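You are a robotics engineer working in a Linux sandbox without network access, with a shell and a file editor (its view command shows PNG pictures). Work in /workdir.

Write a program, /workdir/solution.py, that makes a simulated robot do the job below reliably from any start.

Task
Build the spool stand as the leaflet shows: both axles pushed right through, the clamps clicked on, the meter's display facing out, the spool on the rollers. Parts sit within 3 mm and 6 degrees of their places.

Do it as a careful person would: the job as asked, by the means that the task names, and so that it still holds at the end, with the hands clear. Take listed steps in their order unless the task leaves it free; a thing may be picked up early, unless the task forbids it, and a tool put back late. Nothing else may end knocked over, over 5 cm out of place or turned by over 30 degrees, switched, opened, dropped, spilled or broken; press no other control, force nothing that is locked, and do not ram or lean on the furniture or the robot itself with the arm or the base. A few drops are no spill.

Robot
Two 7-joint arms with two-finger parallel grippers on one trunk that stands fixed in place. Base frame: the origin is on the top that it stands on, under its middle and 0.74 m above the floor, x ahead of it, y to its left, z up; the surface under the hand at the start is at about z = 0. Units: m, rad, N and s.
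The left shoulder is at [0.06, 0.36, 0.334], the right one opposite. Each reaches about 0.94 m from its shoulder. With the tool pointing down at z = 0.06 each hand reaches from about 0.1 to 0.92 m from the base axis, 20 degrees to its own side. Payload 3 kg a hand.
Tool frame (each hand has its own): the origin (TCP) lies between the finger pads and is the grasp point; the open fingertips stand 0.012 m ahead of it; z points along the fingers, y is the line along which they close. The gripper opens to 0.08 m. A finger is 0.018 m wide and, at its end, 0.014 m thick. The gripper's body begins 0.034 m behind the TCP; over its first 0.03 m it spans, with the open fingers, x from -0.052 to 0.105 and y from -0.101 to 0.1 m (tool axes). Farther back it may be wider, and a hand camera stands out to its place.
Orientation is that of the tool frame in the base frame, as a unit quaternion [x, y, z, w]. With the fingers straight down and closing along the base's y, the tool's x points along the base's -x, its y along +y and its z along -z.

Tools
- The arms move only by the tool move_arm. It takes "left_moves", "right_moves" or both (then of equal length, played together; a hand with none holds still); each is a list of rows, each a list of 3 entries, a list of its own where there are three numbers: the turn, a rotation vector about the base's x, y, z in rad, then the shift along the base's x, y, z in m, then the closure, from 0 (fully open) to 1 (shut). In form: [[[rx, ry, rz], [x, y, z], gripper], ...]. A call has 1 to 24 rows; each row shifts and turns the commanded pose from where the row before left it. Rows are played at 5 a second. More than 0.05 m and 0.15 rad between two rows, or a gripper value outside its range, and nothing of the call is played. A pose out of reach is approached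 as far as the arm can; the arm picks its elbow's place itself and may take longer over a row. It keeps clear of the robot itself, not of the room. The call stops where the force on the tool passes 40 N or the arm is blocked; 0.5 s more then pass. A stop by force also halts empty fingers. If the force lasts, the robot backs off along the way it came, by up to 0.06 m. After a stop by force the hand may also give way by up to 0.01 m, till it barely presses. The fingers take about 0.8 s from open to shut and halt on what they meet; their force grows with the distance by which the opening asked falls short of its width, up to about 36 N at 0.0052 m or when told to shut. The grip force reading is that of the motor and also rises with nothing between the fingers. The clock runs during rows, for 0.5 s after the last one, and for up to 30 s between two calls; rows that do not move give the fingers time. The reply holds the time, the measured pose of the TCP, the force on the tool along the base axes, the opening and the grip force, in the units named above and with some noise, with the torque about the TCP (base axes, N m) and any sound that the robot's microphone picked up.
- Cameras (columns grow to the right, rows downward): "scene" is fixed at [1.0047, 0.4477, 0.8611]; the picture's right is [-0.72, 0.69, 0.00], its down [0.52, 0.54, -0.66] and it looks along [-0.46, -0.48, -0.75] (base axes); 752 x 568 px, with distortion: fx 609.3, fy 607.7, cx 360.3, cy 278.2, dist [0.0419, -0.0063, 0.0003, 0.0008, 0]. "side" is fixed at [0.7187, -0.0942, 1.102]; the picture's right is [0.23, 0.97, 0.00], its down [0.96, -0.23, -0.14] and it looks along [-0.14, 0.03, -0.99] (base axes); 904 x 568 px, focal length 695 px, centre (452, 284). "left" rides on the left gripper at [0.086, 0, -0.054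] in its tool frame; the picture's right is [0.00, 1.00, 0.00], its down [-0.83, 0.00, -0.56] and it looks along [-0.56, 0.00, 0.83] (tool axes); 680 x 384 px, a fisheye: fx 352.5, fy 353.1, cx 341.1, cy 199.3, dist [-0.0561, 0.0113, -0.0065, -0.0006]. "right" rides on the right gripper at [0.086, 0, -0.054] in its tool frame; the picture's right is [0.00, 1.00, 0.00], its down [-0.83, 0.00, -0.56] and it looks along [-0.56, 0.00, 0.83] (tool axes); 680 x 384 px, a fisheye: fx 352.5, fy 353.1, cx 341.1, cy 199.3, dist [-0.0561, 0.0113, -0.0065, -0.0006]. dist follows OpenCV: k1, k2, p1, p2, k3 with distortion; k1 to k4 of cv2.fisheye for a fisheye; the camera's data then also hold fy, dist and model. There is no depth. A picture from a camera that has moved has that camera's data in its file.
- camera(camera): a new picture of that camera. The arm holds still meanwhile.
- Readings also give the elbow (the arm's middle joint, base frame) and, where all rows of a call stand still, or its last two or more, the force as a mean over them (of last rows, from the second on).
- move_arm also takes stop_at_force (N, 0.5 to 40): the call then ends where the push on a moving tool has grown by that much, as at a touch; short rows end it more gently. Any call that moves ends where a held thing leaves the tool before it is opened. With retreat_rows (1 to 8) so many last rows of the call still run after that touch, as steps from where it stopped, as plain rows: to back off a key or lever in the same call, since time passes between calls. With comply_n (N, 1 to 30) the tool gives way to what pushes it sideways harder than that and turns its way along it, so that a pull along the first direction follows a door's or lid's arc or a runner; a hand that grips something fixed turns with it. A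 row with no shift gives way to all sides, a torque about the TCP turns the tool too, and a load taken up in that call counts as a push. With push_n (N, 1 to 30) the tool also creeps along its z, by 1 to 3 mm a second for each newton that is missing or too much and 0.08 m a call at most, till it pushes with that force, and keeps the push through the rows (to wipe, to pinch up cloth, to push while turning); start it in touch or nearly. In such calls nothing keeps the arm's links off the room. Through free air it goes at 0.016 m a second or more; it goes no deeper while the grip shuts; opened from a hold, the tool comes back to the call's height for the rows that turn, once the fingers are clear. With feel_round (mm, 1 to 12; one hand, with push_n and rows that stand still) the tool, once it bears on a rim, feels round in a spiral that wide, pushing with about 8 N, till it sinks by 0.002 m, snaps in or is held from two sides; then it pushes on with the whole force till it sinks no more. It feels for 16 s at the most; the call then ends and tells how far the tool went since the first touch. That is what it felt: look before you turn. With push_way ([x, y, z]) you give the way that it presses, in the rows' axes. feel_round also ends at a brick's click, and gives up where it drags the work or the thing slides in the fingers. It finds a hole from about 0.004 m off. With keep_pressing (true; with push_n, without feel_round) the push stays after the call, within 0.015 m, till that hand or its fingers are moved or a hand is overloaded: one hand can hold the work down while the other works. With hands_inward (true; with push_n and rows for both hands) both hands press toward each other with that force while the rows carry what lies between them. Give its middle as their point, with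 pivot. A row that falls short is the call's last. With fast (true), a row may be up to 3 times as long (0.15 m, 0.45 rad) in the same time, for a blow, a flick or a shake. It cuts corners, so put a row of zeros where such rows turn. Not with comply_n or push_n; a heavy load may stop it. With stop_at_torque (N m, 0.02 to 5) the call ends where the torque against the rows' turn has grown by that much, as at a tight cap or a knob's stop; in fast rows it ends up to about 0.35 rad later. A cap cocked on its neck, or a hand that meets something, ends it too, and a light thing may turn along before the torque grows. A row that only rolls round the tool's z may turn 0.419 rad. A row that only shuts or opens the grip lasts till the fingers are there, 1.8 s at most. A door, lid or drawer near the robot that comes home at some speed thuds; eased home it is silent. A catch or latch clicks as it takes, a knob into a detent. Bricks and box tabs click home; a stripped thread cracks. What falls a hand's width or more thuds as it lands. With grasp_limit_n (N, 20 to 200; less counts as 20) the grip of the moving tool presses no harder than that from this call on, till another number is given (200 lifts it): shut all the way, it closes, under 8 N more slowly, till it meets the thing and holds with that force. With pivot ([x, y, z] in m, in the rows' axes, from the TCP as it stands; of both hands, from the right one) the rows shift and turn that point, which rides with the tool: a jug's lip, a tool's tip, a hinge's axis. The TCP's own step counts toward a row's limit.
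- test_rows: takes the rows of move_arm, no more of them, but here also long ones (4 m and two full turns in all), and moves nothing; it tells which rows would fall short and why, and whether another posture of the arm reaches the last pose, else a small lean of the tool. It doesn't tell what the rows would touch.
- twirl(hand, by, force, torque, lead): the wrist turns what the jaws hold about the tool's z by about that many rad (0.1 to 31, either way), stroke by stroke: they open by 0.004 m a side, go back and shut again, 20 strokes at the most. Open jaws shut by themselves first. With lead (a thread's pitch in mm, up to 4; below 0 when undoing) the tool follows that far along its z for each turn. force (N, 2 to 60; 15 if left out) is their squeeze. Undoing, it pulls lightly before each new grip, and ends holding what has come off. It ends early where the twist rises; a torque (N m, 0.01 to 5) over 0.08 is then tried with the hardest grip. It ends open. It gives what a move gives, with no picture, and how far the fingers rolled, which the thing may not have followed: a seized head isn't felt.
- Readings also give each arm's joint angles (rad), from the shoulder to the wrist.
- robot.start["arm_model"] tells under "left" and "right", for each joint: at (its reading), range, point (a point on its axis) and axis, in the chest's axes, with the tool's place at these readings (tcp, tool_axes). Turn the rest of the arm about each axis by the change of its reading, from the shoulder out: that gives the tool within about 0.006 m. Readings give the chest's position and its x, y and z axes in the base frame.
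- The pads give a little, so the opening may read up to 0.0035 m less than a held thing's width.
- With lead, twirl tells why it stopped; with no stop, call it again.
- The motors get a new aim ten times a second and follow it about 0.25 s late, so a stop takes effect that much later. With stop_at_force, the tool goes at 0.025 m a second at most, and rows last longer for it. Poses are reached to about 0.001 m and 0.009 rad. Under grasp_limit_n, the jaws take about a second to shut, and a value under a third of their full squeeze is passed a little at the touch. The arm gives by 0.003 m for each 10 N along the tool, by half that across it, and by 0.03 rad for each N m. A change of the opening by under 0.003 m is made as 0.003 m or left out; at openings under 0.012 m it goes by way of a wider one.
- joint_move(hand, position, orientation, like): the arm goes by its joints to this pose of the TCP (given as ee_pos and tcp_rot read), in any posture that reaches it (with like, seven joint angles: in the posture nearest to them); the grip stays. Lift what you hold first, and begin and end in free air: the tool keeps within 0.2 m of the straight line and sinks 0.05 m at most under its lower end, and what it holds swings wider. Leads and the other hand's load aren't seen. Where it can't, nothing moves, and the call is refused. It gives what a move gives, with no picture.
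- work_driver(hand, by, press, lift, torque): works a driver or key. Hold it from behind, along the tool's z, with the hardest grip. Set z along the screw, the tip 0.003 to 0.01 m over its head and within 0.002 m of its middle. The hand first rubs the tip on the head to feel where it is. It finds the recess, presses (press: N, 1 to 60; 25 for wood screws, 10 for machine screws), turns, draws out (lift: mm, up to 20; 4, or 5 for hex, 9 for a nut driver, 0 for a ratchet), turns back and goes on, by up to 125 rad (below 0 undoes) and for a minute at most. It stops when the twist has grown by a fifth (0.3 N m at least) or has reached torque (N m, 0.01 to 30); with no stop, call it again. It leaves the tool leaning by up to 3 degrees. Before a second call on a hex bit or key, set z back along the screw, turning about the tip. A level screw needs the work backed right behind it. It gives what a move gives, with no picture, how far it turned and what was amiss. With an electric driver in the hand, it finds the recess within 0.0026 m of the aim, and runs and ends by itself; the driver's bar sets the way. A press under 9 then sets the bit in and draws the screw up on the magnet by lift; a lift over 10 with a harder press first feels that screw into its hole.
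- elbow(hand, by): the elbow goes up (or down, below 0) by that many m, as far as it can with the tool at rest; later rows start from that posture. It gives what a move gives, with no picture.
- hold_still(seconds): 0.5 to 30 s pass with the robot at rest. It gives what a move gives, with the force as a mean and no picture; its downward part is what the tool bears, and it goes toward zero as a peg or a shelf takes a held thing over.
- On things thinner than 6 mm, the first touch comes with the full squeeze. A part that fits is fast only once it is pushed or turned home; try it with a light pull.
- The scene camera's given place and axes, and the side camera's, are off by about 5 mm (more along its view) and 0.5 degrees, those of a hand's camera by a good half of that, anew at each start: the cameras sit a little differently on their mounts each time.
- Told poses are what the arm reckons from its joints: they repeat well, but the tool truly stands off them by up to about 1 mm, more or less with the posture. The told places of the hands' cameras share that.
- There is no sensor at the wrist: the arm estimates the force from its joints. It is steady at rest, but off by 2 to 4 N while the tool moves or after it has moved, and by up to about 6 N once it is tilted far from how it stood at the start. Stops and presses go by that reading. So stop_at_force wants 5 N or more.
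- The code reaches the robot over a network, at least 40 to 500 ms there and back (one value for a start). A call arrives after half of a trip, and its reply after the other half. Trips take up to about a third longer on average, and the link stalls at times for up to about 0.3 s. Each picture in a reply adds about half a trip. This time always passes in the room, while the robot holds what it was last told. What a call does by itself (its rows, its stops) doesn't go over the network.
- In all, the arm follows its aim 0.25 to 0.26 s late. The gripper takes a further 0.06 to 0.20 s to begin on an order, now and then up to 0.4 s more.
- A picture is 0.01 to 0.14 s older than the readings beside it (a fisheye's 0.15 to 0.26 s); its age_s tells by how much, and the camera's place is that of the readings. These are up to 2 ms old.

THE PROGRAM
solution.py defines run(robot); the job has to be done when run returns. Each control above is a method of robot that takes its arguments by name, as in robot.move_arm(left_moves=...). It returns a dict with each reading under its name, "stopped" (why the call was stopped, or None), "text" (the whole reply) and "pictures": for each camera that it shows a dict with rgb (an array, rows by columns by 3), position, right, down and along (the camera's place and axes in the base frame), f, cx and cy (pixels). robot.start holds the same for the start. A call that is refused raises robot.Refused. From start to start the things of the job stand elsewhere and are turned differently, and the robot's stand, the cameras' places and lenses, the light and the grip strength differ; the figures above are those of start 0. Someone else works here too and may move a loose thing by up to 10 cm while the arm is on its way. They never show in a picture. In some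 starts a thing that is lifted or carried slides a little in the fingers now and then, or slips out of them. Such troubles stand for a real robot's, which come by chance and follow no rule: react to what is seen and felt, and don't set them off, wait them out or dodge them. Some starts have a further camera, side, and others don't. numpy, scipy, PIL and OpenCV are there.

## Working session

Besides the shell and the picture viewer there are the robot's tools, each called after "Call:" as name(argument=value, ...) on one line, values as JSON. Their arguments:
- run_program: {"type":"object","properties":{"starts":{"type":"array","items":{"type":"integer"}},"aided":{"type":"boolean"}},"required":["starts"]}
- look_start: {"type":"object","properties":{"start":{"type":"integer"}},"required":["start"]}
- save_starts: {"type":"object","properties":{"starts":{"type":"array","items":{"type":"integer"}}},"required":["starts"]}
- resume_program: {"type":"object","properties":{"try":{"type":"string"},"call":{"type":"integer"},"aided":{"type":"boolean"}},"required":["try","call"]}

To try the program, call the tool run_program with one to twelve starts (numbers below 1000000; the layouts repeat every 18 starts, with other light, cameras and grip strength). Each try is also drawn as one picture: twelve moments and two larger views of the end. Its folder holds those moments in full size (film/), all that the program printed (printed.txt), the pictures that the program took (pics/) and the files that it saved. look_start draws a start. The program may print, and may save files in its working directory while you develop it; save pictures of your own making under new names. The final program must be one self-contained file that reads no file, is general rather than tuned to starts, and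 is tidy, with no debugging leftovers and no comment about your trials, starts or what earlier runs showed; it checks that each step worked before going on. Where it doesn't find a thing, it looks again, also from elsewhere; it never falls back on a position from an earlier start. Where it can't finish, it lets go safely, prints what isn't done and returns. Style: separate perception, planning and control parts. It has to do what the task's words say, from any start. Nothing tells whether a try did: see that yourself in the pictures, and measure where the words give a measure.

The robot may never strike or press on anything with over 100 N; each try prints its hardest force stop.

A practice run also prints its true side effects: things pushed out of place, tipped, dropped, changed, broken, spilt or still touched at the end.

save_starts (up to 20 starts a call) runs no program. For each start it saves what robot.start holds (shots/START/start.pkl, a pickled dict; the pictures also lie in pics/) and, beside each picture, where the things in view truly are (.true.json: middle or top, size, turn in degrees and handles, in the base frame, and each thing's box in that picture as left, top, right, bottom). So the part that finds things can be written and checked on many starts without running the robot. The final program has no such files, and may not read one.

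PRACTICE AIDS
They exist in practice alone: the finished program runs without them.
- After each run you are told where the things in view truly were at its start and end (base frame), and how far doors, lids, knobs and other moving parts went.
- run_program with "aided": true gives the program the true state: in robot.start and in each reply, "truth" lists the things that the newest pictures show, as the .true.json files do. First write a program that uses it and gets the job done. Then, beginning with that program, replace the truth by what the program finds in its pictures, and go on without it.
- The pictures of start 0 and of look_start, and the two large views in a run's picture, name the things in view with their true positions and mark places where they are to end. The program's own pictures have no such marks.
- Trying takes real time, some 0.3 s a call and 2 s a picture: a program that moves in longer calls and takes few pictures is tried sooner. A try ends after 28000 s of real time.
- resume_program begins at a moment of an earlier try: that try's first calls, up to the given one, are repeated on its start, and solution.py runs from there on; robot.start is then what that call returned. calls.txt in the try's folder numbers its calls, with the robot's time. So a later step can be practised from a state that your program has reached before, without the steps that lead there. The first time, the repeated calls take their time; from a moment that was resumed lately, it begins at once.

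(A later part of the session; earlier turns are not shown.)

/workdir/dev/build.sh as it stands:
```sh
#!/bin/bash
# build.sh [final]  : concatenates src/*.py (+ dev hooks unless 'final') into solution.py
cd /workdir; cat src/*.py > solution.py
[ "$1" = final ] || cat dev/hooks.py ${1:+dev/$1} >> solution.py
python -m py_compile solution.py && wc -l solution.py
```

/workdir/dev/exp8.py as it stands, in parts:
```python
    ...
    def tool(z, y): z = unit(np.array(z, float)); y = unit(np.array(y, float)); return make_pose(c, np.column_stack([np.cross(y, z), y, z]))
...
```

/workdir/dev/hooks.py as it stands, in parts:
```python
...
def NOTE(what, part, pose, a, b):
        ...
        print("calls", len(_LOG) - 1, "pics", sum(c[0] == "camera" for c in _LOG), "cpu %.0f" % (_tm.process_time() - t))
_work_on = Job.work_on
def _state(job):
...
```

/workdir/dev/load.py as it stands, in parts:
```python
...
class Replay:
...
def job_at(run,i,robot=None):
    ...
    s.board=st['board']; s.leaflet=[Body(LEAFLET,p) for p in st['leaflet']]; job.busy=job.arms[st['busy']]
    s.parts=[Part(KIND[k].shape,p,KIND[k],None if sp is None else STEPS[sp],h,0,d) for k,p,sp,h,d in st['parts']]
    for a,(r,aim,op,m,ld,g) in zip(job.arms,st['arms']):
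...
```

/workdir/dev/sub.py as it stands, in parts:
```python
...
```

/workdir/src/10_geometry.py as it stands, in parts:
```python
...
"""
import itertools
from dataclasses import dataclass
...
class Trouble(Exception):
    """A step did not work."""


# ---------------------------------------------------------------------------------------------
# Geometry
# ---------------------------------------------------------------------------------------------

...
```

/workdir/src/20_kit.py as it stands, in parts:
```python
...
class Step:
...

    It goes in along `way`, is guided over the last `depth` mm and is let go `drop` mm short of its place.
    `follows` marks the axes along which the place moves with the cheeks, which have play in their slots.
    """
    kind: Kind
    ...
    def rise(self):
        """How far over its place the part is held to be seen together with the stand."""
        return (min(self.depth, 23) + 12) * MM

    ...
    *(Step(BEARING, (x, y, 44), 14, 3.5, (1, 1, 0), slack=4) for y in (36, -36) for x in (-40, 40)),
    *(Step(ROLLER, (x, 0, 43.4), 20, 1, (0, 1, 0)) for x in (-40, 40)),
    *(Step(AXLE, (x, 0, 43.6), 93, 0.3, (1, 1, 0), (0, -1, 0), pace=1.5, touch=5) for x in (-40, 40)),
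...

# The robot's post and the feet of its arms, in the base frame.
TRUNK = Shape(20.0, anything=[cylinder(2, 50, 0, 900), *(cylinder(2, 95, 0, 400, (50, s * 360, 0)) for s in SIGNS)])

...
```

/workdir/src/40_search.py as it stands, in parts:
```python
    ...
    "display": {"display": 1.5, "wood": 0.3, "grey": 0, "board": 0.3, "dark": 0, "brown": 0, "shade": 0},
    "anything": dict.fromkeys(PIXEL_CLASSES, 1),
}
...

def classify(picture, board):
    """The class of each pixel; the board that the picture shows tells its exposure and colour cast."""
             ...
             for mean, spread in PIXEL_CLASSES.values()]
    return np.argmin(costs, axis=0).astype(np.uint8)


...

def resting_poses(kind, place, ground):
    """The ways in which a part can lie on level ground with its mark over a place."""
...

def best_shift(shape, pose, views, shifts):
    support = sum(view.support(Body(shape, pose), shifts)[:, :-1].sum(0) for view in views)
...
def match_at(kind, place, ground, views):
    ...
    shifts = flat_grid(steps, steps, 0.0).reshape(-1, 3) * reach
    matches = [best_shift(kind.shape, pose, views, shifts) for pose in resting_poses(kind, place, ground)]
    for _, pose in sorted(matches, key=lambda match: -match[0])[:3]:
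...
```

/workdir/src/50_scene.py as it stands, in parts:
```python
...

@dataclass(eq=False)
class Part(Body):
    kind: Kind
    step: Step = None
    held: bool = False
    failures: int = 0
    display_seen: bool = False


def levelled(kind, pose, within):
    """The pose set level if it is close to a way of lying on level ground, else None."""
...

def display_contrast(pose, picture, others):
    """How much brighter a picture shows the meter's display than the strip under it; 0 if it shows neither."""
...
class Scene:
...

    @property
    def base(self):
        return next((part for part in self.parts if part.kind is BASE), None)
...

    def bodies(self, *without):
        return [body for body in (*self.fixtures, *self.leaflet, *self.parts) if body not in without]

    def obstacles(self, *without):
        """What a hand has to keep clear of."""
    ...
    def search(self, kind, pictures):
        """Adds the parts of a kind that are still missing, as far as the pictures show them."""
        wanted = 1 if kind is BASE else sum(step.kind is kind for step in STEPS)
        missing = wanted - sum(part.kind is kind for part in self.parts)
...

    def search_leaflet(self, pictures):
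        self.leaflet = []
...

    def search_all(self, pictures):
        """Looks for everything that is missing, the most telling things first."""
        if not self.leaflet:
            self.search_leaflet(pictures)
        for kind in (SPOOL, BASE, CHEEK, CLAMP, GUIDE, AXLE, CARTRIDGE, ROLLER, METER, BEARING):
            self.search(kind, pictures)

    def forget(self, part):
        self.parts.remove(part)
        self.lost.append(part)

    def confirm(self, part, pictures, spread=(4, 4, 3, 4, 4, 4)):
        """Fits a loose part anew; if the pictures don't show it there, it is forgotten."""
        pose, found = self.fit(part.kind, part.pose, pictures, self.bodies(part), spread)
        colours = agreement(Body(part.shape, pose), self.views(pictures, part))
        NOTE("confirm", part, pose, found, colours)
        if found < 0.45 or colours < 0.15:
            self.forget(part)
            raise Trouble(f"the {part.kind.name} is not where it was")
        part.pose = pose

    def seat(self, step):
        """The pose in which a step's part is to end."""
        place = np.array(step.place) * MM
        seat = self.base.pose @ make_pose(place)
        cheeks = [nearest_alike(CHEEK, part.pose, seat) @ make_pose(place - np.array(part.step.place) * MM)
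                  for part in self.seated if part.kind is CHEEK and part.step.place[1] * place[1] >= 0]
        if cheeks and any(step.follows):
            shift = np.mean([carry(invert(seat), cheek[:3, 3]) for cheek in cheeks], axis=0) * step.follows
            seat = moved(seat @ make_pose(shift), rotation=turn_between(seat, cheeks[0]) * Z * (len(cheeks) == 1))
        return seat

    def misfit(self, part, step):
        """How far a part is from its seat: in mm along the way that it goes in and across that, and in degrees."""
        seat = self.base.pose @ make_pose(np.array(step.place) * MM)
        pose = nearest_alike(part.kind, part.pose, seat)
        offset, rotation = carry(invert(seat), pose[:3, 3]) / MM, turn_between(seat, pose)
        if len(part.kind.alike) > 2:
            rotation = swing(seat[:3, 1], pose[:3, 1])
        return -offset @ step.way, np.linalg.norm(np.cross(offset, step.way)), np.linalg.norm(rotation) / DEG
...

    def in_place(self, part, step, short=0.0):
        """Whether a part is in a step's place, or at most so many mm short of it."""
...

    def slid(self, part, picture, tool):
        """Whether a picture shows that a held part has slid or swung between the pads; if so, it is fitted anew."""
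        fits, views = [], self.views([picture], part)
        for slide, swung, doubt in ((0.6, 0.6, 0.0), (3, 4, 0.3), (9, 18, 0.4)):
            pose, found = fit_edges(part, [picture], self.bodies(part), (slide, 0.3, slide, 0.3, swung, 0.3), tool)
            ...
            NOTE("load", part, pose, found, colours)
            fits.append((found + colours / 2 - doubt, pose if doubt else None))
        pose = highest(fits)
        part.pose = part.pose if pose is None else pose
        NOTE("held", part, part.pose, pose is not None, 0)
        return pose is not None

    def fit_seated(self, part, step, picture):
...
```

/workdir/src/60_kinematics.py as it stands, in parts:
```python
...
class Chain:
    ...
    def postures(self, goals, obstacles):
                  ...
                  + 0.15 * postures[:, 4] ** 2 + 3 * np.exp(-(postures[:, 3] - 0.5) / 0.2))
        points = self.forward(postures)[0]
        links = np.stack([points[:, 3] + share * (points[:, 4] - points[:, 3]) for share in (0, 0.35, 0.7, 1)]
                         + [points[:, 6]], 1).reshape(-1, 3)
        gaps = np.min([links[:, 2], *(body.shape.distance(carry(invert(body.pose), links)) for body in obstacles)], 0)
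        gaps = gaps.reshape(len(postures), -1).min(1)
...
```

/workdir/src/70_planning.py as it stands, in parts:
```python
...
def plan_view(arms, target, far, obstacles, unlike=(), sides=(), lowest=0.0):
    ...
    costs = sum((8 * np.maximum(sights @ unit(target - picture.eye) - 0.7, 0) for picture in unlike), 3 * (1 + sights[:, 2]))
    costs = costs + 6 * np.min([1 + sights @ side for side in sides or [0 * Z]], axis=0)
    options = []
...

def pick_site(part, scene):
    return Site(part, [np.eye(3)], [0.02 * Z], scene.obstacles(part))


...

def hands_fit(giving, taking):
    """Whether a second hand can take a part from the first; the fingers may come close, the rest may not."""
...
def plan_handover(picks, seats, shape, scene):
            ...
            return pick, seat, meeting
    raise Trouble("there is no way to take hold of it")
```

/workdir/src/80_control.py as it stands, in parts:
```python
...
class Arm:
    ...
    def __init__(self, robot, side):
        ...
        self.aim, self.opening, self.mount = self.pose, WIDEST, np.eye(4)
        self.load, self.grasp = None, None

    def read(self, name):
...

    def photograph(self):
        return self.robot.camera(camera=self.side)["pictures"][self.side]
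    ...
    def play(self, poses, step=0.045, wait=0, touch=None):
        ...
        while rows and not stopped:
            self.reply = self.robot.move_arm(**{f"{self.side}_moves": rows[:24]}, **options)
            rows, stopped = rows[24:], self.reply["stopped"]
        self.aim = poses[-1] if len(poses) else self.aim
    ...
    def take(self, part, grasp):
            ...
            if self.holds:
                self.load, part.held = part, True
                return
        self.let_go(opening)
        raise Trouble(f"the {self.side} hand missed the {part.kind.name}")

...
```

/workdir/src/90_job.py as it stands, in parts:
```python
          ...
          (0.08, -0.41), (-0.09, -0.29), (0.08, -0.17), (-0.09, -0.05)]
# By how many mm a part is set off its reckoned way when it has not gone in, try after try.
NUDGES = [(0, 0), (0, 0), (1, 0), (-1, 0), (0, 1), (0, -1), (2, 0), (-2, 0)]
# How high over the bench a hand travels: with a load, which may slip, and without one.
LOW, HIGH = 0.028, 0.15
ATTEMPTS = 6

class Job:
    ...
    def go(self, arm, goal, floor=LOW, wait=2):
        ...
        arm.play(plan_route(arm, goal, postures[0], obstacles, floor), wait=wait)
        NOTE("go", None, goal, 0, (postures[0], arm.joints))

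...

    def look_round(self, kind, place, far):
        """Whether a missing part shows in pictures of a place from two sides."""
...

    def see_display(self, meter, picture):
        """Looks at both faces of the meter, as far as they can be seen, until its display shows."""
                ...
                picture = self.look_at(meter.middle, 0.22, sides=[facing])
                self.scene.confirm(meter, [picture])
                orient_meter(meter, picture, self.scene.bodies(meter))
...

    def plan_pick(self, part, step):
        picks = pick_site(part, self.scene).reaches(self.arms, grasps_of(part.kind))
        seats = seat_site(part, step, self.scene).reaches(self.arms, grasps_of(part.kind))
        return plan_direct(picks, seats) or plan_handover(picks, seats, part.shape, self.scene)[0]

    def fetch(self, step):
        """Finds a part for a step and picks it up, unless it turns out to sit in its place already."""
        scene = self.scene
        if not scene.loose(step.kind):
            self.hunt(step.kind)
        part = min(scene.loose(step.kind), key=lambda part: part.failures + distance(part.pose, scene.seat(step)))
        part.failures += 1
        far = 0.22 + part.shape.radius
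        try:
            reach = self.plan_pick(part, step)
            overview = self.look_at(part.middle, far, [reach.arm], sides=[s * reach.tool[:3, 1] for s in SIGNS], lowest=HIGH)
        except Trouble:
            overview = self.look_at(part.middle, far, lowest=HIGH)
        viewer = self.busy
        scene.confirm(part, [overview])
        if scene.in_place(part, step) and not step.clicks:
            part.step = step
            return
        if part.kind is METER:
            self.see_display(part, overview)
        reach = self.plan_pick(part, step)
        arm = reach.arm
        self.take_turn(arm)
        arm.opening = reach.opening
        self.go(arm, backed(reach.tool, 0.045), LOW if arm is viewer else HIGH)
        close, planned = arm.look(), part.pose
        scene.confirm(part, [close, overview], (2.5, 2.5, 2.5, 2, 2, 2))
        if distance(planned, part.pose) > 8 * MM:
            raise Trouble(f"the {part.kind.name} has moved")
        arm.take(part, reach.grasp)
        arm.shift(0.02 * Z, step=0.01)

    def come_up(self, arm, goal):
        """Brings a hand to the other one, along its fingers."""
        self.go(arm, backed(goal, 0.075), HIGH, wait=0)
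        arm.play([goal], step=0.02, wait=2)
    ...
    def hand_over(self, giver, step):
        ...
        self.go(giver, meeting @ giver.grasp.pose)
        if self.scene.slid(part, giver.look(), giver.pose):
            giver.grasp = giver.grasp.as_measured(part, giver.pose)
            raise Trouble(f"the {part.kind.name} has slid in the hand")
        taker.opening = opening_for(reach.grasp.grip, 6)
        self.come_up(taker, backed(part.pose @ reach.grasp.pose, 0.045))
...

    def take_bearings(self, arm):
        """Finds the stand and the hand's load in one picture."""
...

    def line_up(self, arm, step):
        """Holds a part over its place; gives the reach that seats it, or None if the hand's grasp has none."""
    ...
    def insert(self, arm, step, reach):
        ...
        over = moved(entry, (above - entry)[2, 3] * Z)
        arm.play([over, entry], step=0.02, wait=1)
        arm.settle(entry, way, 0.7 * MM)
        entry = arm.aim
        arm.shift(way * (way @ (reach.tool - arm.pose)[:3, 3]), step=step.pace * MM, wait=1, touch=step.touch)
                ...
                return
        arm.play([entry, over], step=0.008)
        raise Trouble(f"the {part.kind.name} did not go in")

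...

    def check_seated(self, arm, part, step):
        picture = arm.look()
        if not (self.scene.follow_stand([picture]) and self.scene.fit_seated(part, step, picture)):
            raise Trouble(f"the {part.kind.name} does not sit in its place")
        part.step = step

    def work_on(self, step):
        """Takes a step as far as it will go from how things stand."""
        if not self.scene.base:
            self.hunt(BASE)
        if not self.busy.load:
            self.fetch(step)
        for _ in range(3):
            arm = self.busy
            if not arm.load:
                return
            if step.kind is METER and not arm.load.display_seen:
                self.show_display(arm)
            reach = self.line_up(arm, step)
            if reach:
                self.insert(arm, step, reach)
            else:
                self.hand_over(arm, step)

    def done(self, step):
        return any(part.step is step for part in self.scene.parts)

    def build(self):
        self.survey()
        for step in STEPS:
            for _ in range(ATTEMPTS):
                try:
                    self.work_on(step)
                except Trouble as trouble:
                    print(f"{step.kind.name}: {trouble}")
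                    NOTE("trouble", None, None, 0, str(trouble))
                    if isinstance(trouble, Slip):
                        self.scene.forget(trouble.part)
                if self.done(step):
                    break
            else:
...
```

View /tmp/s.png

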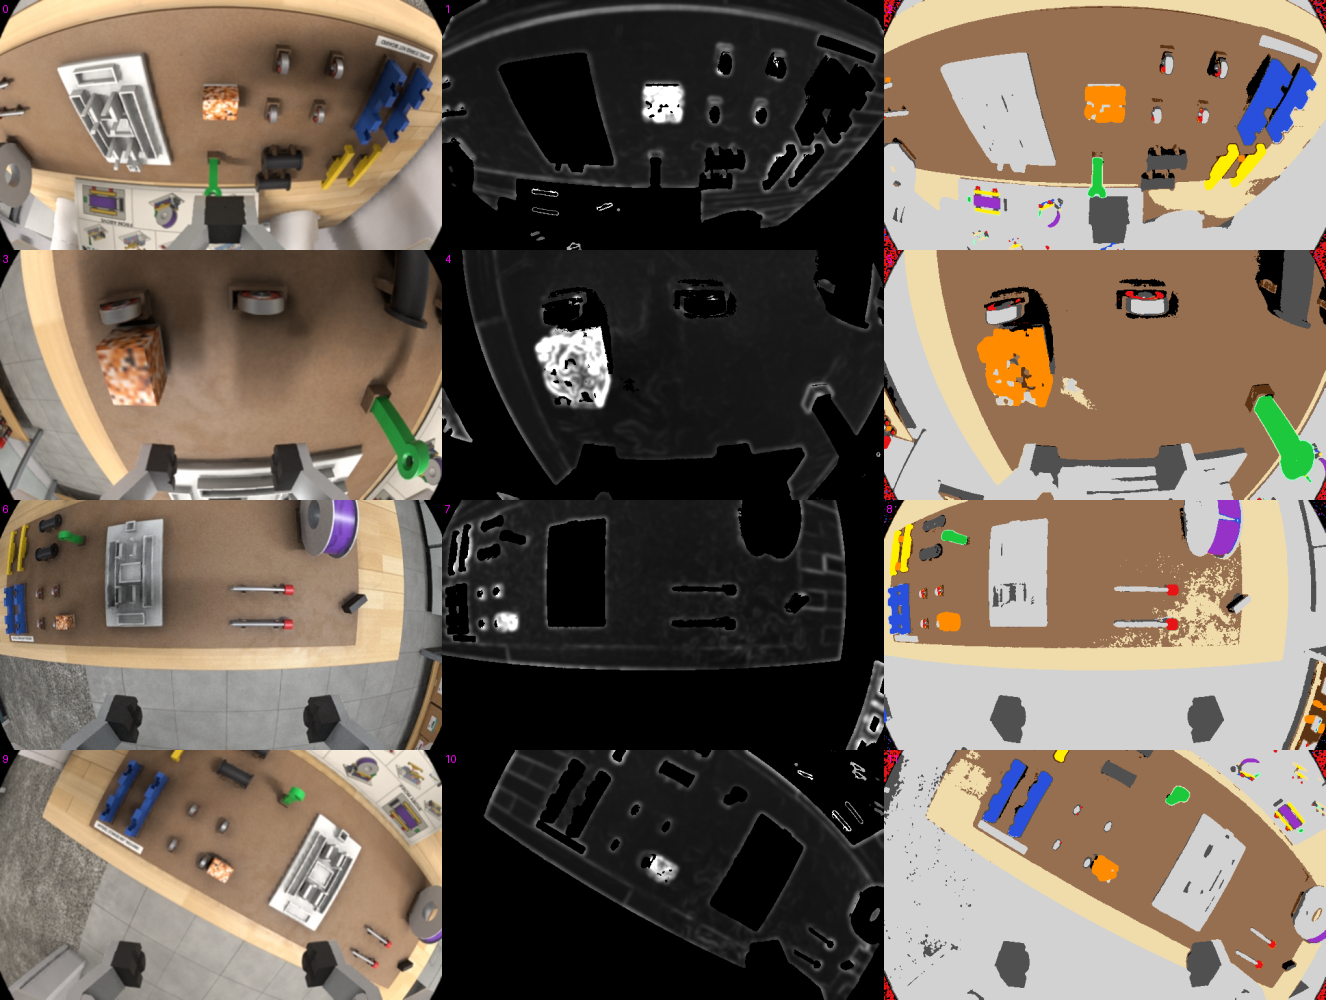

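```bash
cd /workdir; export OMP_NUM_THREADS=1
python - <<'E'
import sys; sys.path.insert(0,'dev')
from sub import *
# kit
sub('20','''    It goes in along `way`, is guided over the last `depth` mm and is let go `drop` mm short of its place.
    `follows` marks the axes along which the place moves with the cheeks, which have play in their slots.
''','''    It goes in along `way` at `pace` mm a row, and is guided over the last `depth` mm. It is let go `drop` mm
    short of its place, or up to `slack` mm earlier if it meets a force of `touch` N; one that `clicks` is pressed
    home. `follows` marks the axes along which the place moves with the cheeks, which have play in their slots.
''')
sub('20','(min(self.depth, 23) + 12) * MM','(min(self.depth, 28) + 12) * MM')
sub('20','Step(ROLLER, (x, 0, 43.4), 20, 1, (0, 1, 0))','Step(ROLLER, (x, 0, 43.4), 28, 2, (0, 1, 0))')
sub('20','''
# The robot's post''','''

def forks(ys, inner, seat, top):
    """Forks that a rod lies in."""
    return [box(x0, x1, y - 2.5, y + 2.5, 8, z) for y in ys
            for x0, x1, z in ((-inner - 3, -inner, top), (-inner, inner, seat), (inner, inner + 3, top))]


# The board's cradles: the kind that they hold, their shape, and the places (mm) of the parts in them.
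CRADLES = [(kind, Shape(board=solids), make_pose(np.array(place) * MM)) for kind, solids, places in (
    (CHEEK, tray(0, 0, 61.5, 7.2, 2, 8, 18), [(70, y, 8) for y in (-395, -333)]),
    (CLAMP, tray(0, 0, 13, 7.2, 2, 8, 18), [(-85, y, 8) for y in (-395, -333)]),
    (BEARING, tray(0, 0, 12, 4.3, 2, 8, 18), [(x, y, 19) for x in (40, 110) for y in (-255, -195)]),
    (ROLLER, forks((-14, 14), 12.6, 14, 25), [(x, -225, 26) for x in (-120, -50)]),
    (AXLE, forks((-32, 26), 4.5, 17, 23.5), [(x, 228, 21) for x in (55, 115)]),
    (GUIDE, tray(0, 0, 7, 7, 2, 8, 22), [(-60, -125, 8)]),
    (SPOOL, tray(0, 0, 32, 24, 3, 8, 21), [(-70, 330, 80)])) for place in places]

# The robot's post''')
sub('20','forks((-32, 26), 4.5','forks((-28, 30), 4.5')
# search
sub('40','''    "anything": dict''','''    "board": {"board": 1, "brown": 1, "shade": 1}, "anything": dict''')
sub('40','''    return np.argmin(costs, axis=0).astype(np.uint8)
''','''    classes = np.argmin(costs, axis=0).astype(np.uint8)
    classes[mottled(tint, classes)] = list(PIXEL_CLASSES).index("orange")
    return classes
''')
sub('40','''def classify(''','''def mottled(tint, classes):
    """The patches in which warm tints change from bead to bead, as they do on the cartridge."""
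    warm = np.float32([name in ("board", "wood", "brown", "orange") for name in PIXEL_CLASSES])[classes]
    share, mean, square = (cv2.GaussianBlur(warm * (tint[..., 0] - tint[..., 1]) ** k, None, 2.5) for k in range(3))
    patches = np.uint8(warm * (square * share - mean ** 2) > (0.075 * share) ** 2)
    patches = cv2.morphologyEx(patches, cv2.MORPH_CLOSE, np.ones((3, 3)))
    return cv2.morphologyEx(patches, cv2.MORPH_OPEN, np.ones((7, 7))) > 0


def classify(''')
between('40','def resting_poses','def best_shift','''def resting_poses(kind, place, ground, ups):
    """The ways in which a part can lie on level ground with its mark over a place and one of some sides up."""
    slenderness = 2 * kind.shape.radius / (kind.shape.high - kind.shape.low).min()
    rotations = np.zeros((1, 3, 3))
    for up, yaw in itertools.product(ups, turns(Z, 12 + 2 * int(1.5 * slenderness))):
        rotation = yaw @ turn(swing(unit(up), Z))
        if np.abs(rotation @ kind.alike - rotations[:, None]).max((2, 3)).min() > 0.1:
            rotations = np.vstack([rotations, [rotation]])
            body = Body(kind.shape, make_pose(place - rotation @ kind.mark.middle, rotation))
            yield moved(body.pose, (ground - body.corners[:, 2].min()) * Z)


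''')
sub('40','resting_poses(kind, place, ground)]','resting_poses(kind, place, ground, kind.rests)]')
# kinematics
sub('60','''for body in obstacles)], 0)''','''for body in tall)], 0)''')
sub('60','''        gaps = np.min([links[:, 2]''','''        tall = [body for body in obstacles if body.corners[:, 2].max() > 0.04]
        gaps = np.min([links[:, 2]''')
sub('60','''        points = self.forward(postures)[0]
''','''        points, _, tools = self.forward(postures)
        strain += 12 * np.maximum(-tools[:, 1, 3] * np.sign(self.points[0, 1]) - 0.15, 0)
''')
E
sed -n '/^class Scene/,$p' src/50_scene.py | head -5; python - <<'E'
import sys; sys.path.insert(0,'/workdir/dev')
from load import *
for r in ('021_start4','021_start0','020_start4'):
    log,notes=runlog(r); g=[(n[0],n[5]) for n in notes if n[1]=='go']
    print([(i,round(float(a[2]),2),round(float(b[2]),2),round(float(b[6]),1)) for i,(a,b) in g if abs(a[2]-b[2])>0.45 or abs(a[6]-b[6])>0.7])
E
```

```text
class Scene:
    """The bench and the parts on it, as the pictures have shown them."""

    def __init__(self, pictures):
        self.board = find_board(pictures)
[(42, 0.0, -0.48, -0.0), (59, 0.0, -0.74, 1.6), (115, 0.0, -0.51, -2.0), (117, 0.0, -0.56, -0.5), (127, 0.0, -0.64, 0.3), (137, 0.0, -0.71, -2.1), (139, 0.0, -0.77, -0.6), (146, 0.0, -0.82, 0.1), (156, 0.0, -0.64, -3.0), (158, 0.0, -0.63, -1.6), (165, 0.0, -0.63, -1.0), (172, 0.0, -0.63, -0.9), (178, 0.0, -0.62, -0.9), (184, 0.0, -0.6, -0.9), (194, 0.0, -0.62, -0.9), (200, 0.0, -0.61, -0.9), (210, 0.0, -0.81, -0.0), (212, 0.0, -0.83, 0.3), (244, 0.0, 1.18, -2.7), (246, 0.0, -0.8, 0.2), (255, 0.0, 0.95, -0.6), (257, 0.0, -0.59, -1.1), (268, 0.0, -0.79, 0.2), (269, 0.0, 1.5, -0.4), (271, 0.0, 2.16, -2.1), (279, 0.0, 2.27, -1.5), (292, 0.0, 0.94, -0.6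), (294, 0.0, -0.82, -0.2), (296, 0.0, -0.78, 0.2), (301, 0.0, -0.62, -0.5), (303, 0.0, -0.76, -0.3), (310, 0.0, -0.47, 0.5), (316, 0.0, -0.47, 0.5), (321, 0.0, -0.46, 0.5), (331, 0.0, -0.73, 0.2), (333, 0.0, 0.59, -0.4), (335, 0.0, 0.63, -1.8), (342, 0.0, 0.71, -2.0), (354, 0.0, 0.85, -2.1), (356, 0.0, 0.48, -0.4), (367, 0.0, -0.65, 0.2), (423, 0.0, -0.67, 0.1)]
[(16, 0.0, 0.5, 0.2), (126, 0.0, 0.78, 0.3), (128, 0.0, 0.54, 0.4), (130, 0.0, 0.5, 0.2), (158, 0.0, 0.72, 0.3), (160, 0.0, 0.68, 0.3), (162, 0.0, 0.46, 0.4), (201, 0.0, 0.59, 0.0), (204, 0.0, 0.71, -1.4), (206, 0.0, 0.67, -0.4)]
[(68, 0.0, -0.74, 1.6), (184, 0.0, -0.72, 0.2), (186, 0.0, 0.47, 1.2), (188, 0.0, 0.7, -0.3), (195, 0.0, 0.7, -0.7), (204, 0.0, 0.58, -0.4), (206, 0.0, 0.53, -0.4), (208, 0.0, 0.49, -0.0), (210, 0.0, 0.48, -0.0), (212, 0.0, 0.51, -0.0), (214, 0.0, 0.47, -0.0)]
```

```bash
cd /workdir; export OMP_NUM_THREADS=1; python - <<'E'
import sys; sys.path.insert(0,'dev')
from sub import *
sub('50','''    failures: int = 0
    display_seen: bool = False
''','''    display_seen: bool = False
    missed: tuple = ()
''')
between('50','    def __init__(self, pictures):','    @property\n    def base','''    def __init__(self, pictures):
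        self.board = find_board(pictures)
        self.leaflet = []
        self.parts = []
        self.lost = []

    @property
    def cradles(self):
        return [Body(shape, self.board @ make_pose(place[:3, 3] * (1, 1, 0))) for _, shape, place in CRADLES]

''')
between('50','    def bodies(self','    def obstacles','''    def missing(self, kind):
        """How many parts of a kind have not been found."""
        return (kind is BASE) + sum(step.kind is kind for step in STEPS) - sum(part.kind is kind for part in self.parts)

    def bodies(self, *without):
        fixtures = [Body(LABEL, self.board), Body(WALL, self.board), Body(TRUNK, np.eye(4)), *self.cradles]
        return [body for body in (*fixtures, *self.leaflet, *self.parts) if body not in without]

''')
between('50','        wanted = 1 if kind is BASE','    def search_leaflet','''        poses = self.candidates(kind, pictures, self.missing(kind)) if self.missing(kind) else []
        self.parts += [Part(kind.shape, pose, kind) for pose in poses]
        return bool(poses)

    def search_stand(self, pictures):
        """Looks for the base, with all that sits in it, anywhere in the pictures."""
        stand, solids = [self.base, *self.seated], {}
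        for part in stand:
            shift = np.array(part.step.place if part.step else 0) * MM
            for colour, group in part.shape.by_colour.items():
                solids.setdefault(colour, []).extend((axis, centre + shift, half) for axis, centre, half in group)
        self.parts = [part for part in self.parts if part not in stand]
        poses = self.candidates(Kind("stand", Shape(3.0, **solids), [Z], [np.eye(3)]), pictures, 1)
        self.parts += stand
        for pose in poses:
            self.move_stand(pose)
        return bool(poses)

''')
between('50','    def search_all','    def seat(self','''    def search_all(self, pictures):
        """Looks for everything that is missing, the most telling things first."""
        self.board, _ = fit_edges(Body(BOARD, self.board), pictures, self.parts, (5, 5, 0.1, 0.01, 0.01, 0.6))
        if not self.leaflet:
            self.search_leaflet(pictures)
        for kind in KINDS:
            self.search(kind, pictures)

    def forget(self, part):
        self.parts.remove(part)
        self.lost.append(part)

    def bedded(self, kind, pose):
        """The pose set exactly into a cradle or on the ground, if it is close to that; else None."""
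        for held, _, place in CRADLES:
            bed = nearest_alike(kind, self.board @ place, pose)
            if held is kind and distance(bed, pose) < 7 * MM and np.linalg.norm(askew(kind, pose, bed)) < 9 * DEG:
                return moved(levelled(kind, pose, np.pi, [Z]), (bed - pose)[2, 3] * Z)
        pose = levelled(kind, pose, 3 * DEG)
        if pose is not None:
            body = Body(kind.shape, pose)
            drop = max(self.ground(corner) - corner[2] for corner in body.corners)
            return moved(pose, drop * Z) if abs(drop) < 3.5 * MM else None

    def confirm(self, part, pictures, spread):
        """Fits a loose part anew, from the last picture if it lies level; if it doesn't show there, it is forgotten."""
        pose, found = self.fit(part.kind, part.pose, pictures, self.bodies(part), (spread,) * 6)
        bedded = self.bedded(part.kind, pose)
        if bedded is not None:
            fit = fit_edges(Body(part.shape, bedded), pictures[-1:], self.bodies(part), (1.5, 1.5, 0.2, 0.05, 0.05, 1.5))
            pose, found = fit if fit[1] > found - 0.15 else (pose, found)
        colours = agreement(Body(part.shape, pose), self.views(pictures[-1:], part))
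        NOTE("confirm", part, pose, found, (colours, bedded is not None and pose is fit[0]))
        if found < 0.45 or colours < 0.15:
            self.forget(part)
            raise Trouble(f"the {part.kind.name} is not where it was")
        part.pose = pose

''')
between('50','def levelled','def display_contrast','''def levelled(kind, pose, within, rests=None):
    """The pose set level if it is close to a way of lying on level ground, else None."""
    ups = [pose[:3, :3] @ alike @ unit(rest) for alike in kind.alike for rest in rests or kind.rests]
    tilt = swing(highest((up[2], up) for up in ups), Z)
    return moved(pose, rotation=tilt, about=carry(pose, kind.shape.middle)) if np.linalg.norm(tilt) < within else None


def nearest_alike(kind, pose, wanted):
    """Of the poses in which a part looks and fits as in a given one, the one turned least from `wanted`."""
    return highest((np.trace(wanted[:3, :3].T @ pose[:3, :3] @ alike), pose @ make_pose(rotation=alike))
                   for alike in kind.alike)


def askew(kind, pose, wanted):
    """The rotation vector by which a part is turned from a pose; a round part's turn about its axis doesn't count."""
    pose = nearest_alike(kind, pose, wanted)
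    return swing(wanted[:3, 1], pose[:3, 1]) if len(kind.alike) > 2 else turn_between(wanted, pose)


''')
between('50','        pose = nearest_alike(part.kind, part.pose, seat)\n        offset','    def in_place','''        offset = carry(invert(seat), part.pose[:3, 3]) / MM
        turned = np.linalg.norm(askew(part.kind, part.pose, seat)) / DEG
        return -offset @ step.way, np.linalg.norm(np.cross(offset, step.way)), turned

    def move_stand(self, pose):
        before, self.base.pose = self.base.pose, levelled(BASE, pose, np.pi)
        for part in self.seated:
            part.pose = self.base.pose @ invert(before) @ part.pose

    def follow_stand(self, pictures):
        """Fits the base anew, and the cheeks within their play; tells whether the pictures show it there."""
        base = self.base
        pose, found = fit_edges(base, pictures, self.bodies(base), (3, 3, 1.5, 0.2, 0.2, 2))
        NOTE("stand", base, pose, found, 0)
        if found < 0.5:
            return False
        self.move_stand(pose)
        for cheek in (part for part in self.seated if part.kind is CHEEK):
            seat = self.seat(cheek.step)
            pose, found = fit_edges(Body(cheek.shape, seat), pictures, self.bodies(cheek), (.7, .7, .1, .1, .1, .5))
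            NOTE("cheek", cheek, pose, found, invert(seat) @ pose)
            cheek.pose = pose if found > 0.4 else cheek.pose
        return True

    def put(self, part, step):
        part.step, part.pose = step, nearest_alike(part.kind, self.seat(step), part.pose)

''')
sub('50','''        for slide, swung, doubt in ((0.6, 0.6, 0.0), (3, 4, 0.3), (9, 18, 0.4)):''','''        for slide, swung, doubt in ((1.5, 0.3, 0.0), (6, 0.5, 0.15), (4, 4, 0.25), (9, 18, 0.35)):''')
sub('50','''            fits.append((found + colours / 2 - doubt, pose if doubt else None))
        pose = highest(fits)
        part.pose = part.pose if pose is None else pose
        NOTE("held", part, part.pose, pose is not None, 0)
        return pose is not None
''','''            fits.append((found + colours / 2 - doubt, pose))
        NOTE("held", part, highest(fits), int(np.argmax([f[0] for f in fits])), part.pose)
        part.pose = highest(fits)
''')
sub('50','''    def slid(self, part, picture, tool):
        """Whether a picture shows that a held part has slid or swung between the pads; if so, it is fitted anew."""''','''    def fit_load(self, part, picture, tool):
        """Fits a held part anew; that it has slid or swung between the pads is believed only on clear evidence."""''')
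sub('20','''

@dataclass(eq=False)
class Step:''','''KINDS = (SPOOL, BASE, CHEEK, CLAMP, GUIDE, AXLE, CARTRIDGE, ROLLER, METER, BEARING)


@dataclass(eq=False)
class Step:''')
# planning
sub('70','''def pick_site(part, scene):
    return Site(part, [np.eye(3)], [0.02 * Z], scene.obstacles(part))
''','''def pick_reaches(arms, part, scene):
    """The ways to pick a part up; those like one that has missed it cost more."""
    reaches = Site(part, [np.eye(3)], [0.02 * Z], scene.obstacles(part)).reaches(arms, grasps_of(part.kind))
    for reach, missed in itertools.product(reaches, part.missed):
        reach.cost += 2 * np.exp(-distance(reach.tool, missed) / 0.012 - angle(reach.tool, missed) / 3)
    return reaches
''')
sub('70','''def hands_fit(''','''def plan_rest(arm, ups, scene):
    """The reach with which a hand can put its load down on a free piece of the board, with one of some sides up."""
    part, obstacles = arm.load, scene.obstacles()
    spots = carry(scene.board, flat_grid(np.linspace(-0.08, 0.08, 5), np.linspace(-0.36, 0.36, 37), 0.015).reshape(-1, 3))
    free = np.min([body.shape.distance(carry(invert(body.pose), spots)) for body in scene.bodies(part)], axis=0)
    merits = np.minimum(free, part.shape.radius + 0.03) - 0.03 * np.linalg.norm(spots - part.middle, axis=1)
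    reaches = []
    for k in np.argsort(-merits)[:9:3]:
        for pose in resting_poses(part.kind, spots[k], BOARD_TOP + MM, ups):
            site = Site(Body(part.shape, pose), part.kind.alike, [0.02 * Z], obstacles)
            if site.body.gap(scene.bodies(part), 8 * MM) >= 8 * MM:
                reaches += [(reach.cost - 40 * merits[k], reach) for reach in site.reaches([arm], [arm.grasp])]
    return cheapest(reaches, lambda reach: reach.tightness)


def hands_fit(''')
# control
sub('80','''        self.load, self.grasp = None, None
''','''        self.load, self.grasp, self.misses = None, None, 0
''')
sub('80','''    def photograph(self):''','''    def command(self, name, **arguments):
        try:
            self.reply = getattr(self.robot, name)(**arguments)
        except self.robot.Refused as refusal:
            raise Trouble(f"the robot refused: {refusal}") from refusal

    def raise_elbow(self):
        self.command("elbow", hand=self.side, by=0.3)

    def photograph(self):''')
sub('80','''            self.reply = self.robot.move_arm(**{f"{self.side}_moves": rows[:24]}, **options)
''','''            self.command("move_arm", **{f"{self.side}_moves": rows[:24]}, **options)
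''')
sub('80','''                self.load, part.held = part, True
                return
        self.let_go(opening)
''','''                self.load, self.misses, part.held, part.missed = part, 0, True, ()
                return
        part.missed += (goal,)
        self.let_go(opening)
''')
# job
between('90','# By how many mm','# How high','''# By how many mm a part is set off its reckoned way, try after try; after three misses it is gripped anew.
NUDGES = [(0, 0), (1.2, 0), (-1.2, 0), (0, 0), (0, 1), (0, -1), (0, 0), (2, 0), (-2, 0), (0, 0), (0, 2), (0, -2)]
''')
sub('90','ATTEMPTS = 6','# How many moves a step may take before the job is given up.\nPATIENCE = 14')
sub('90','''        NOTE("go", None''','''        if abs(arm.joints[2]) > abs(postures[0, 2]) + 0.3:
            arm.raise_elbow()
        NOTE("go", None''')
between('90','    def look_round','    def see_display','''    def look_round(self, place, far):
        """Pictures of a place from two sides."""
        pictures = []
        with contextlib.suppress(Trouble):
            for _ in range(2):
                pictures.append(self.look_at(place, far, unlike=pictures))
        return pictures

    def hunt(self, kind):
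        """Looks for a missing part: near where it was last, or else anywhere on the bench."""
        scene, missing = self.scene, self.scene.missing(kind)
        for part in [part for part in scene.lost if part.kind is kind][-1:]:
            if scene.search(kind, self.look_round(part.middle * (1, 1, 0), 0.3)):
                return
        views = scene.views(self.survey())
        for place in likely_places(kind, views, scene.board, 5):
            if scene.missing(kind) == missing:
                scene.search(kind, self.look_round(place, 0.25))

    def find_stand(self, picture):
        """Finds the stand in a picture or, if it has moved out of that, in pictures from elsewhere."""
        scene = self.scene
        if not scene.follow_stand([picture]):
            if not scene.search_stand([picture]):
                scene.search_stand(self.look_round(scene.base.middle, 0.35))
            raise Trouble("the stand is not where it was")

''')
sub('10','import itertools','import contextlib\nimport itertools')
sub('90','self.scene.confirm(meter, [picture])','self.scene.confirm(meter, [picture], 3)')
between('90','    def plan_pick','    def come_up','''    def plan_pick(self, part, step):
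        picks = pick_reaches(self.arms, part, self.scene)
        seats = seat_site(part, step, self.scene).reaches(self.arms, grasps_of(part.kind))
        return plan_direct(picks, seats) or plan_handover(picks, seats, part.shape, self.scene)[0]

    def look_over(self, part, step):
        """A picture of a part from the side on which a jaw will touch it, if that can be told."""
        far = 0.22 + part.shape.radius
        try:
            reach = self.plan_pick(part, step)
            picture = self.look_at(part.middle, far, [reach.arm], sides=np.outer(SIGNS, reach.tool[:3, 1]), lowest=HIGH)
        except Trouble:
            picture = self.look_at(part.middle, far, lowest=HIGH)
        self.scene.confirm(part, [picture], 4)
        return picture

    def fetch(self, step):
        """Picks up the nearest part for a step, unless that turns out to sit in one of its places already."""
        scene = self.scene
        if scene.missing(step.kind):
            self.hunt(step.kind)
        if not scene.loose(step.kind):
            raise Trouble(f"no {step.kind.name} is to be seen")
        part = min(scene.loose(step.kind), key=lambda part: distance(part.pose, scene.seat(step)))
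        overview, viewer = self.look_over(part, step), self.busy
        if part.kind is METER:
            self.see_display(part, overview)
        for other in STEPS:
            if other.kind is part.kind and not other.clicks and not self.done(other) and scene.in_place(part, other):
                scene.put(part, other)
                return
        reach = self.plan_pick(part, step)
        arm, planned = reach.arm, part.pose
        self.take_turn(arm)
        arm.opening = reach.opening
        self.go(arm, backed(reach.tool, 0.045), LOW if arm is viewer else HIGH)
        scene.confirm(part, [overview, arm.look()], 2.5)
        if distance(planned, part.pose) > 8 * MM:
            raise Trouble(f"the {part.kind.name} has moved")
        arm.take(part, reach.grasp)
        arm.shift(0.02 * Z, step=0.01)

    def set_down(self, arm, reach):
        """Lowers the load on to the board and lets it go."""
        self.go(arm, moved(reach.tool, 0.03 * Z))
        arm.shift(-0.018 * Z, step=0.01)
        arm.shift(-0.015 * Z, step=1.5 * MM, touch=6)
        arm.let_go(reach.opening)

    def regrip(self, arm, step):
        """Gets the load out of a grasp that does not serve: by standing it on the board, or by way of the other hand."""
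        reach = plan_rest(arm, [Z], self.scene)
        if not reach:
            with contextlib.suppress(NoPlan):
                return self.hand_over(arm, step)
        reach = reach or plan_rest(arm, arm.load.kind.rests, self.scene)
        if not reach:
            raise Trouble("there is no place to put it down")
        self.set_down(arm, reach)

''')
sub('70','raise Trouble("there is no way to take hold of it")','raise NoPlan("there is no way to take hold of it")')
sub('10','''    """A step did not work."""
''','''    """A step did not work."""


class NoPlan(Trouble):
    """No way to do a thing was found, and nothing has moved."""
''')
sub('70','for side in sides or [0 * Z]]','for side in (sides if len(sides) else [0 * Z])]')
sub('90','''        if self.scene.slid(part, giver.look(), giver.pose):
            giver.grasp = giver.grasp.as_measured(part, giver.pose)
            raise Trouble(f"the {part.kind.name} has slid in the hand")
''','''        if self.measure_grasp(giver, giver.look()) > 2.5 * MM:
            return
''')
between('90','    def take_bearings','    def line_up','''    def measure_grasp(self, arm, picture):
        """Finds a hand's load in its own picture; gives how far that is from where it was thought to be."""
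        part, before = arm.load, arm.load.corners
        self.scene.fit_load(part, picture, arm.pose)
        arm.grasp = arm.grasp.as_measured(part, arm.pose)
        return np.linalg.norm(part.corners - before, axis=1).max()

    def take_bearings(self, arm):
        """Finds the stand and the hand's load in one picture."""
        picture = arm.look()
        self.find_stand(picture)
        self.measure_grasp(arm, picture)

''')
sub('90','''        arm.play([over, entry], step=0.02, wait=1)
        arm.settle(entry, way, 0.7 * MM)
''','''        arm.play([over, moved(entry, -way * 3 * MM)], step=0.02, wait=1)
        arm.settle(entry, way, 0.7 * MM)
''')
sub('90','''        arm.play([entry, over], step=0.008)
''','''        arm.misses += 1
        arm.play([entry, over], step=0.008)
''')
between('90','    def check_seated',None,'''    def check_seated(self, arm, part, step):
        picture = arm.look()
        self.find_stand(picture)
        if not self.scene.fit_seated(part, step, picture):
            raise Trouble(f"the {part.kind.name} does not sit in its place")
        self.scene.put(part, step)

    def advance(self, step):
        """Makes the next move that a step needs, from how things stand."""
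        arm = self.busy
        if not self.scene.base:
            self.hunt(BASE)
        elif not arm.load:
            self.fetch(step)
        elif step.kind is METER and not arm.load.display_seen:
            self.show_display(arm)
        elif arm.misses < 3 and (reach := self.line_up(arm, step)):
            self.insert(arm, step, reach)
        else:
            self.regrip(arm, step)

    def done(self, step):
        return any(part.step is step for part in self.scene.parts)

    def carry_out(self, step):
        for _ in range(PATIENCE):
            try:
                self.advance(step)
            except Trouble as trouble:
                print(f"{step.kind.name}: {trouble}")
                NOTE("trouble", None, None, 0, str(trouble))
                if isinstance(trouble, Slip):
                    self.scene.forget(trouble.part)
            if self.done(step):
                return
        raise Trouble(f"the {step.kind.name} could not be put in")

    def build(self):
        self.survey()
        for kind in filter(self.scene.missing, KINDS):
            self.hunt(kind)
        for step in STEPS:
            while not self.done(step):
                self.carry_out(step)

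    def stand_back(self):
        """Puts down what is held, and takes the hands away."""
        for arm in sorted(self.arms, key=lambda arm: arm is not self.busy):
            with contextlib.suppress(Trouble):
                if arm.load and (reach := plan_rest(arm, arm.load.kind.rests, self.scene)):
                    self.set_down(arm, reach)
            with contextlib.suppress(Trouble):
                self.park(arm)


def run(robot):
    job = Job(robot)
    try:
        job.build()
    except Trouble as trouble:
        print(f"Stopped: {trouble}. Not done:", ", ".join(step.kind.name for step in STEPS if not job.done(step)))
    job.stand_back()
''')
E
sed -i 's/Job.work_on/Job.advance/g' dev/hooks.py; sed -i 's/h,0,d) for/h,d) for/' dev/load.py; dev/build.sh; cat dev/t_search.py; sed -i 's/pick_site(\([a-z]*\), *\([a-z.]*\)).reaches(job.arms, *grasps_of([a-z.]*))/pick_reaches(job.arms,\1,\2)/' dev/t_plan.py; cat dev/t_plan.py
```

```text
1932 solution.py
import sys; sys.path.insert(0,'/workdir/dev')
import load; from load import *
load.DBG=None
for n in sys.argv[1:]:
    t0=time.time(); R,job,pics,_=survey_pics(f'015_start{n}' if '_' not in n else n); t1=time.time(); job.scene.search_all(pics); s=job.scene
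    print('\n',n,'t %.1f %.1f'%(t1-t0,time.time()-t1),'mounts',*[six(a.mount)[:3] for a in job.arms],'base',six(s.base.pose) if s.base else None,'leaf',*[six(l.pose) for l in s.leaflet])
    print('   ',compare(s,log_truth(R.log),len(sys.argv)==2))
    pickle.dump([(p.kind.name,p.pose) for p in s.parts+[Part(l.shape,l.pose,FIGURE) for l in s.leaflet]],open(f'/tmp/parts{n}.pkl','wb'))
    sheet([overlay(p,s.parts+s.leaflet,w=680,h=384) for p in pics],2,f'/tmp/s{n}.png')
import sys; sys.path.insert(0,'/workdir/dev')
import load; from load import *
def scene_of(n):
    R=Replay(f'015_start{n}'); job=Job(R); s=job.scene
    for k,p in pickle.load(open(f'/tmp/parts{n}.pkl','rb')):
        if k=='leaflet': s.leaflet=[Body(LEAFLET,p)]
        else: s.parts.append(Part(KIND[k].shape,p,KIND[k]))
    return job,s
def desc(r,kind): return f"{r.arm.side[0]} grip{[i for i,g in enumerate(kind.grips) if g is r.grasp.grip][0]} tilt{tilt(r.tool)/DEG:.0f} yaw{np.arctan2(-r.tool[1,0],-r.tool[0,0])/DEG:.0f} open{r.opening:.0f} c{r.cost:.1f}"
def plan(job,s,part,step):
    t=time.time(); k=step.kind
    picks=pick_reaches(job.arms,part,s); seats=seat_site(part,step,s).reaches(job.arms,grasps_of(k)); t1=time.time()
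    r=plan_direct(picks,seats); out=''
    if r:
        a=r.arm; a.load,a.grasp=part,r.grasp; q=plan_seat(a,step,s); a.load=None
        out=desc(r,k)+' -> '+(desc(q,k) if q else 'NONE')
    else:
        try: r,q,m=plan_handover(picks,seats,k.shape,s); out='HAND '+desc(r,k)+' -> '+desc(q,k)+f' at {m[:3,3]} tilts {tilt(m@r.grasp.pose)/DEG:.0f} {tilt(m@q.grasp.pose)/DEG:.0f}'
        except Trouble as e: out='FAIL'
    print(k.name,len(picks),len(seats),'%.1f %.1f'%(t1-t,time.time()-t1),out)
if __name__=='__main__':
  for n in sys.argv[1:]:
    job,s=scene_of(n); print('==',n)
    for step in STEPS:
        part=s.loose(step.kind)[0]; plan(job,s,part,step)
        part.pose=s.seat(step); part.step=step
```

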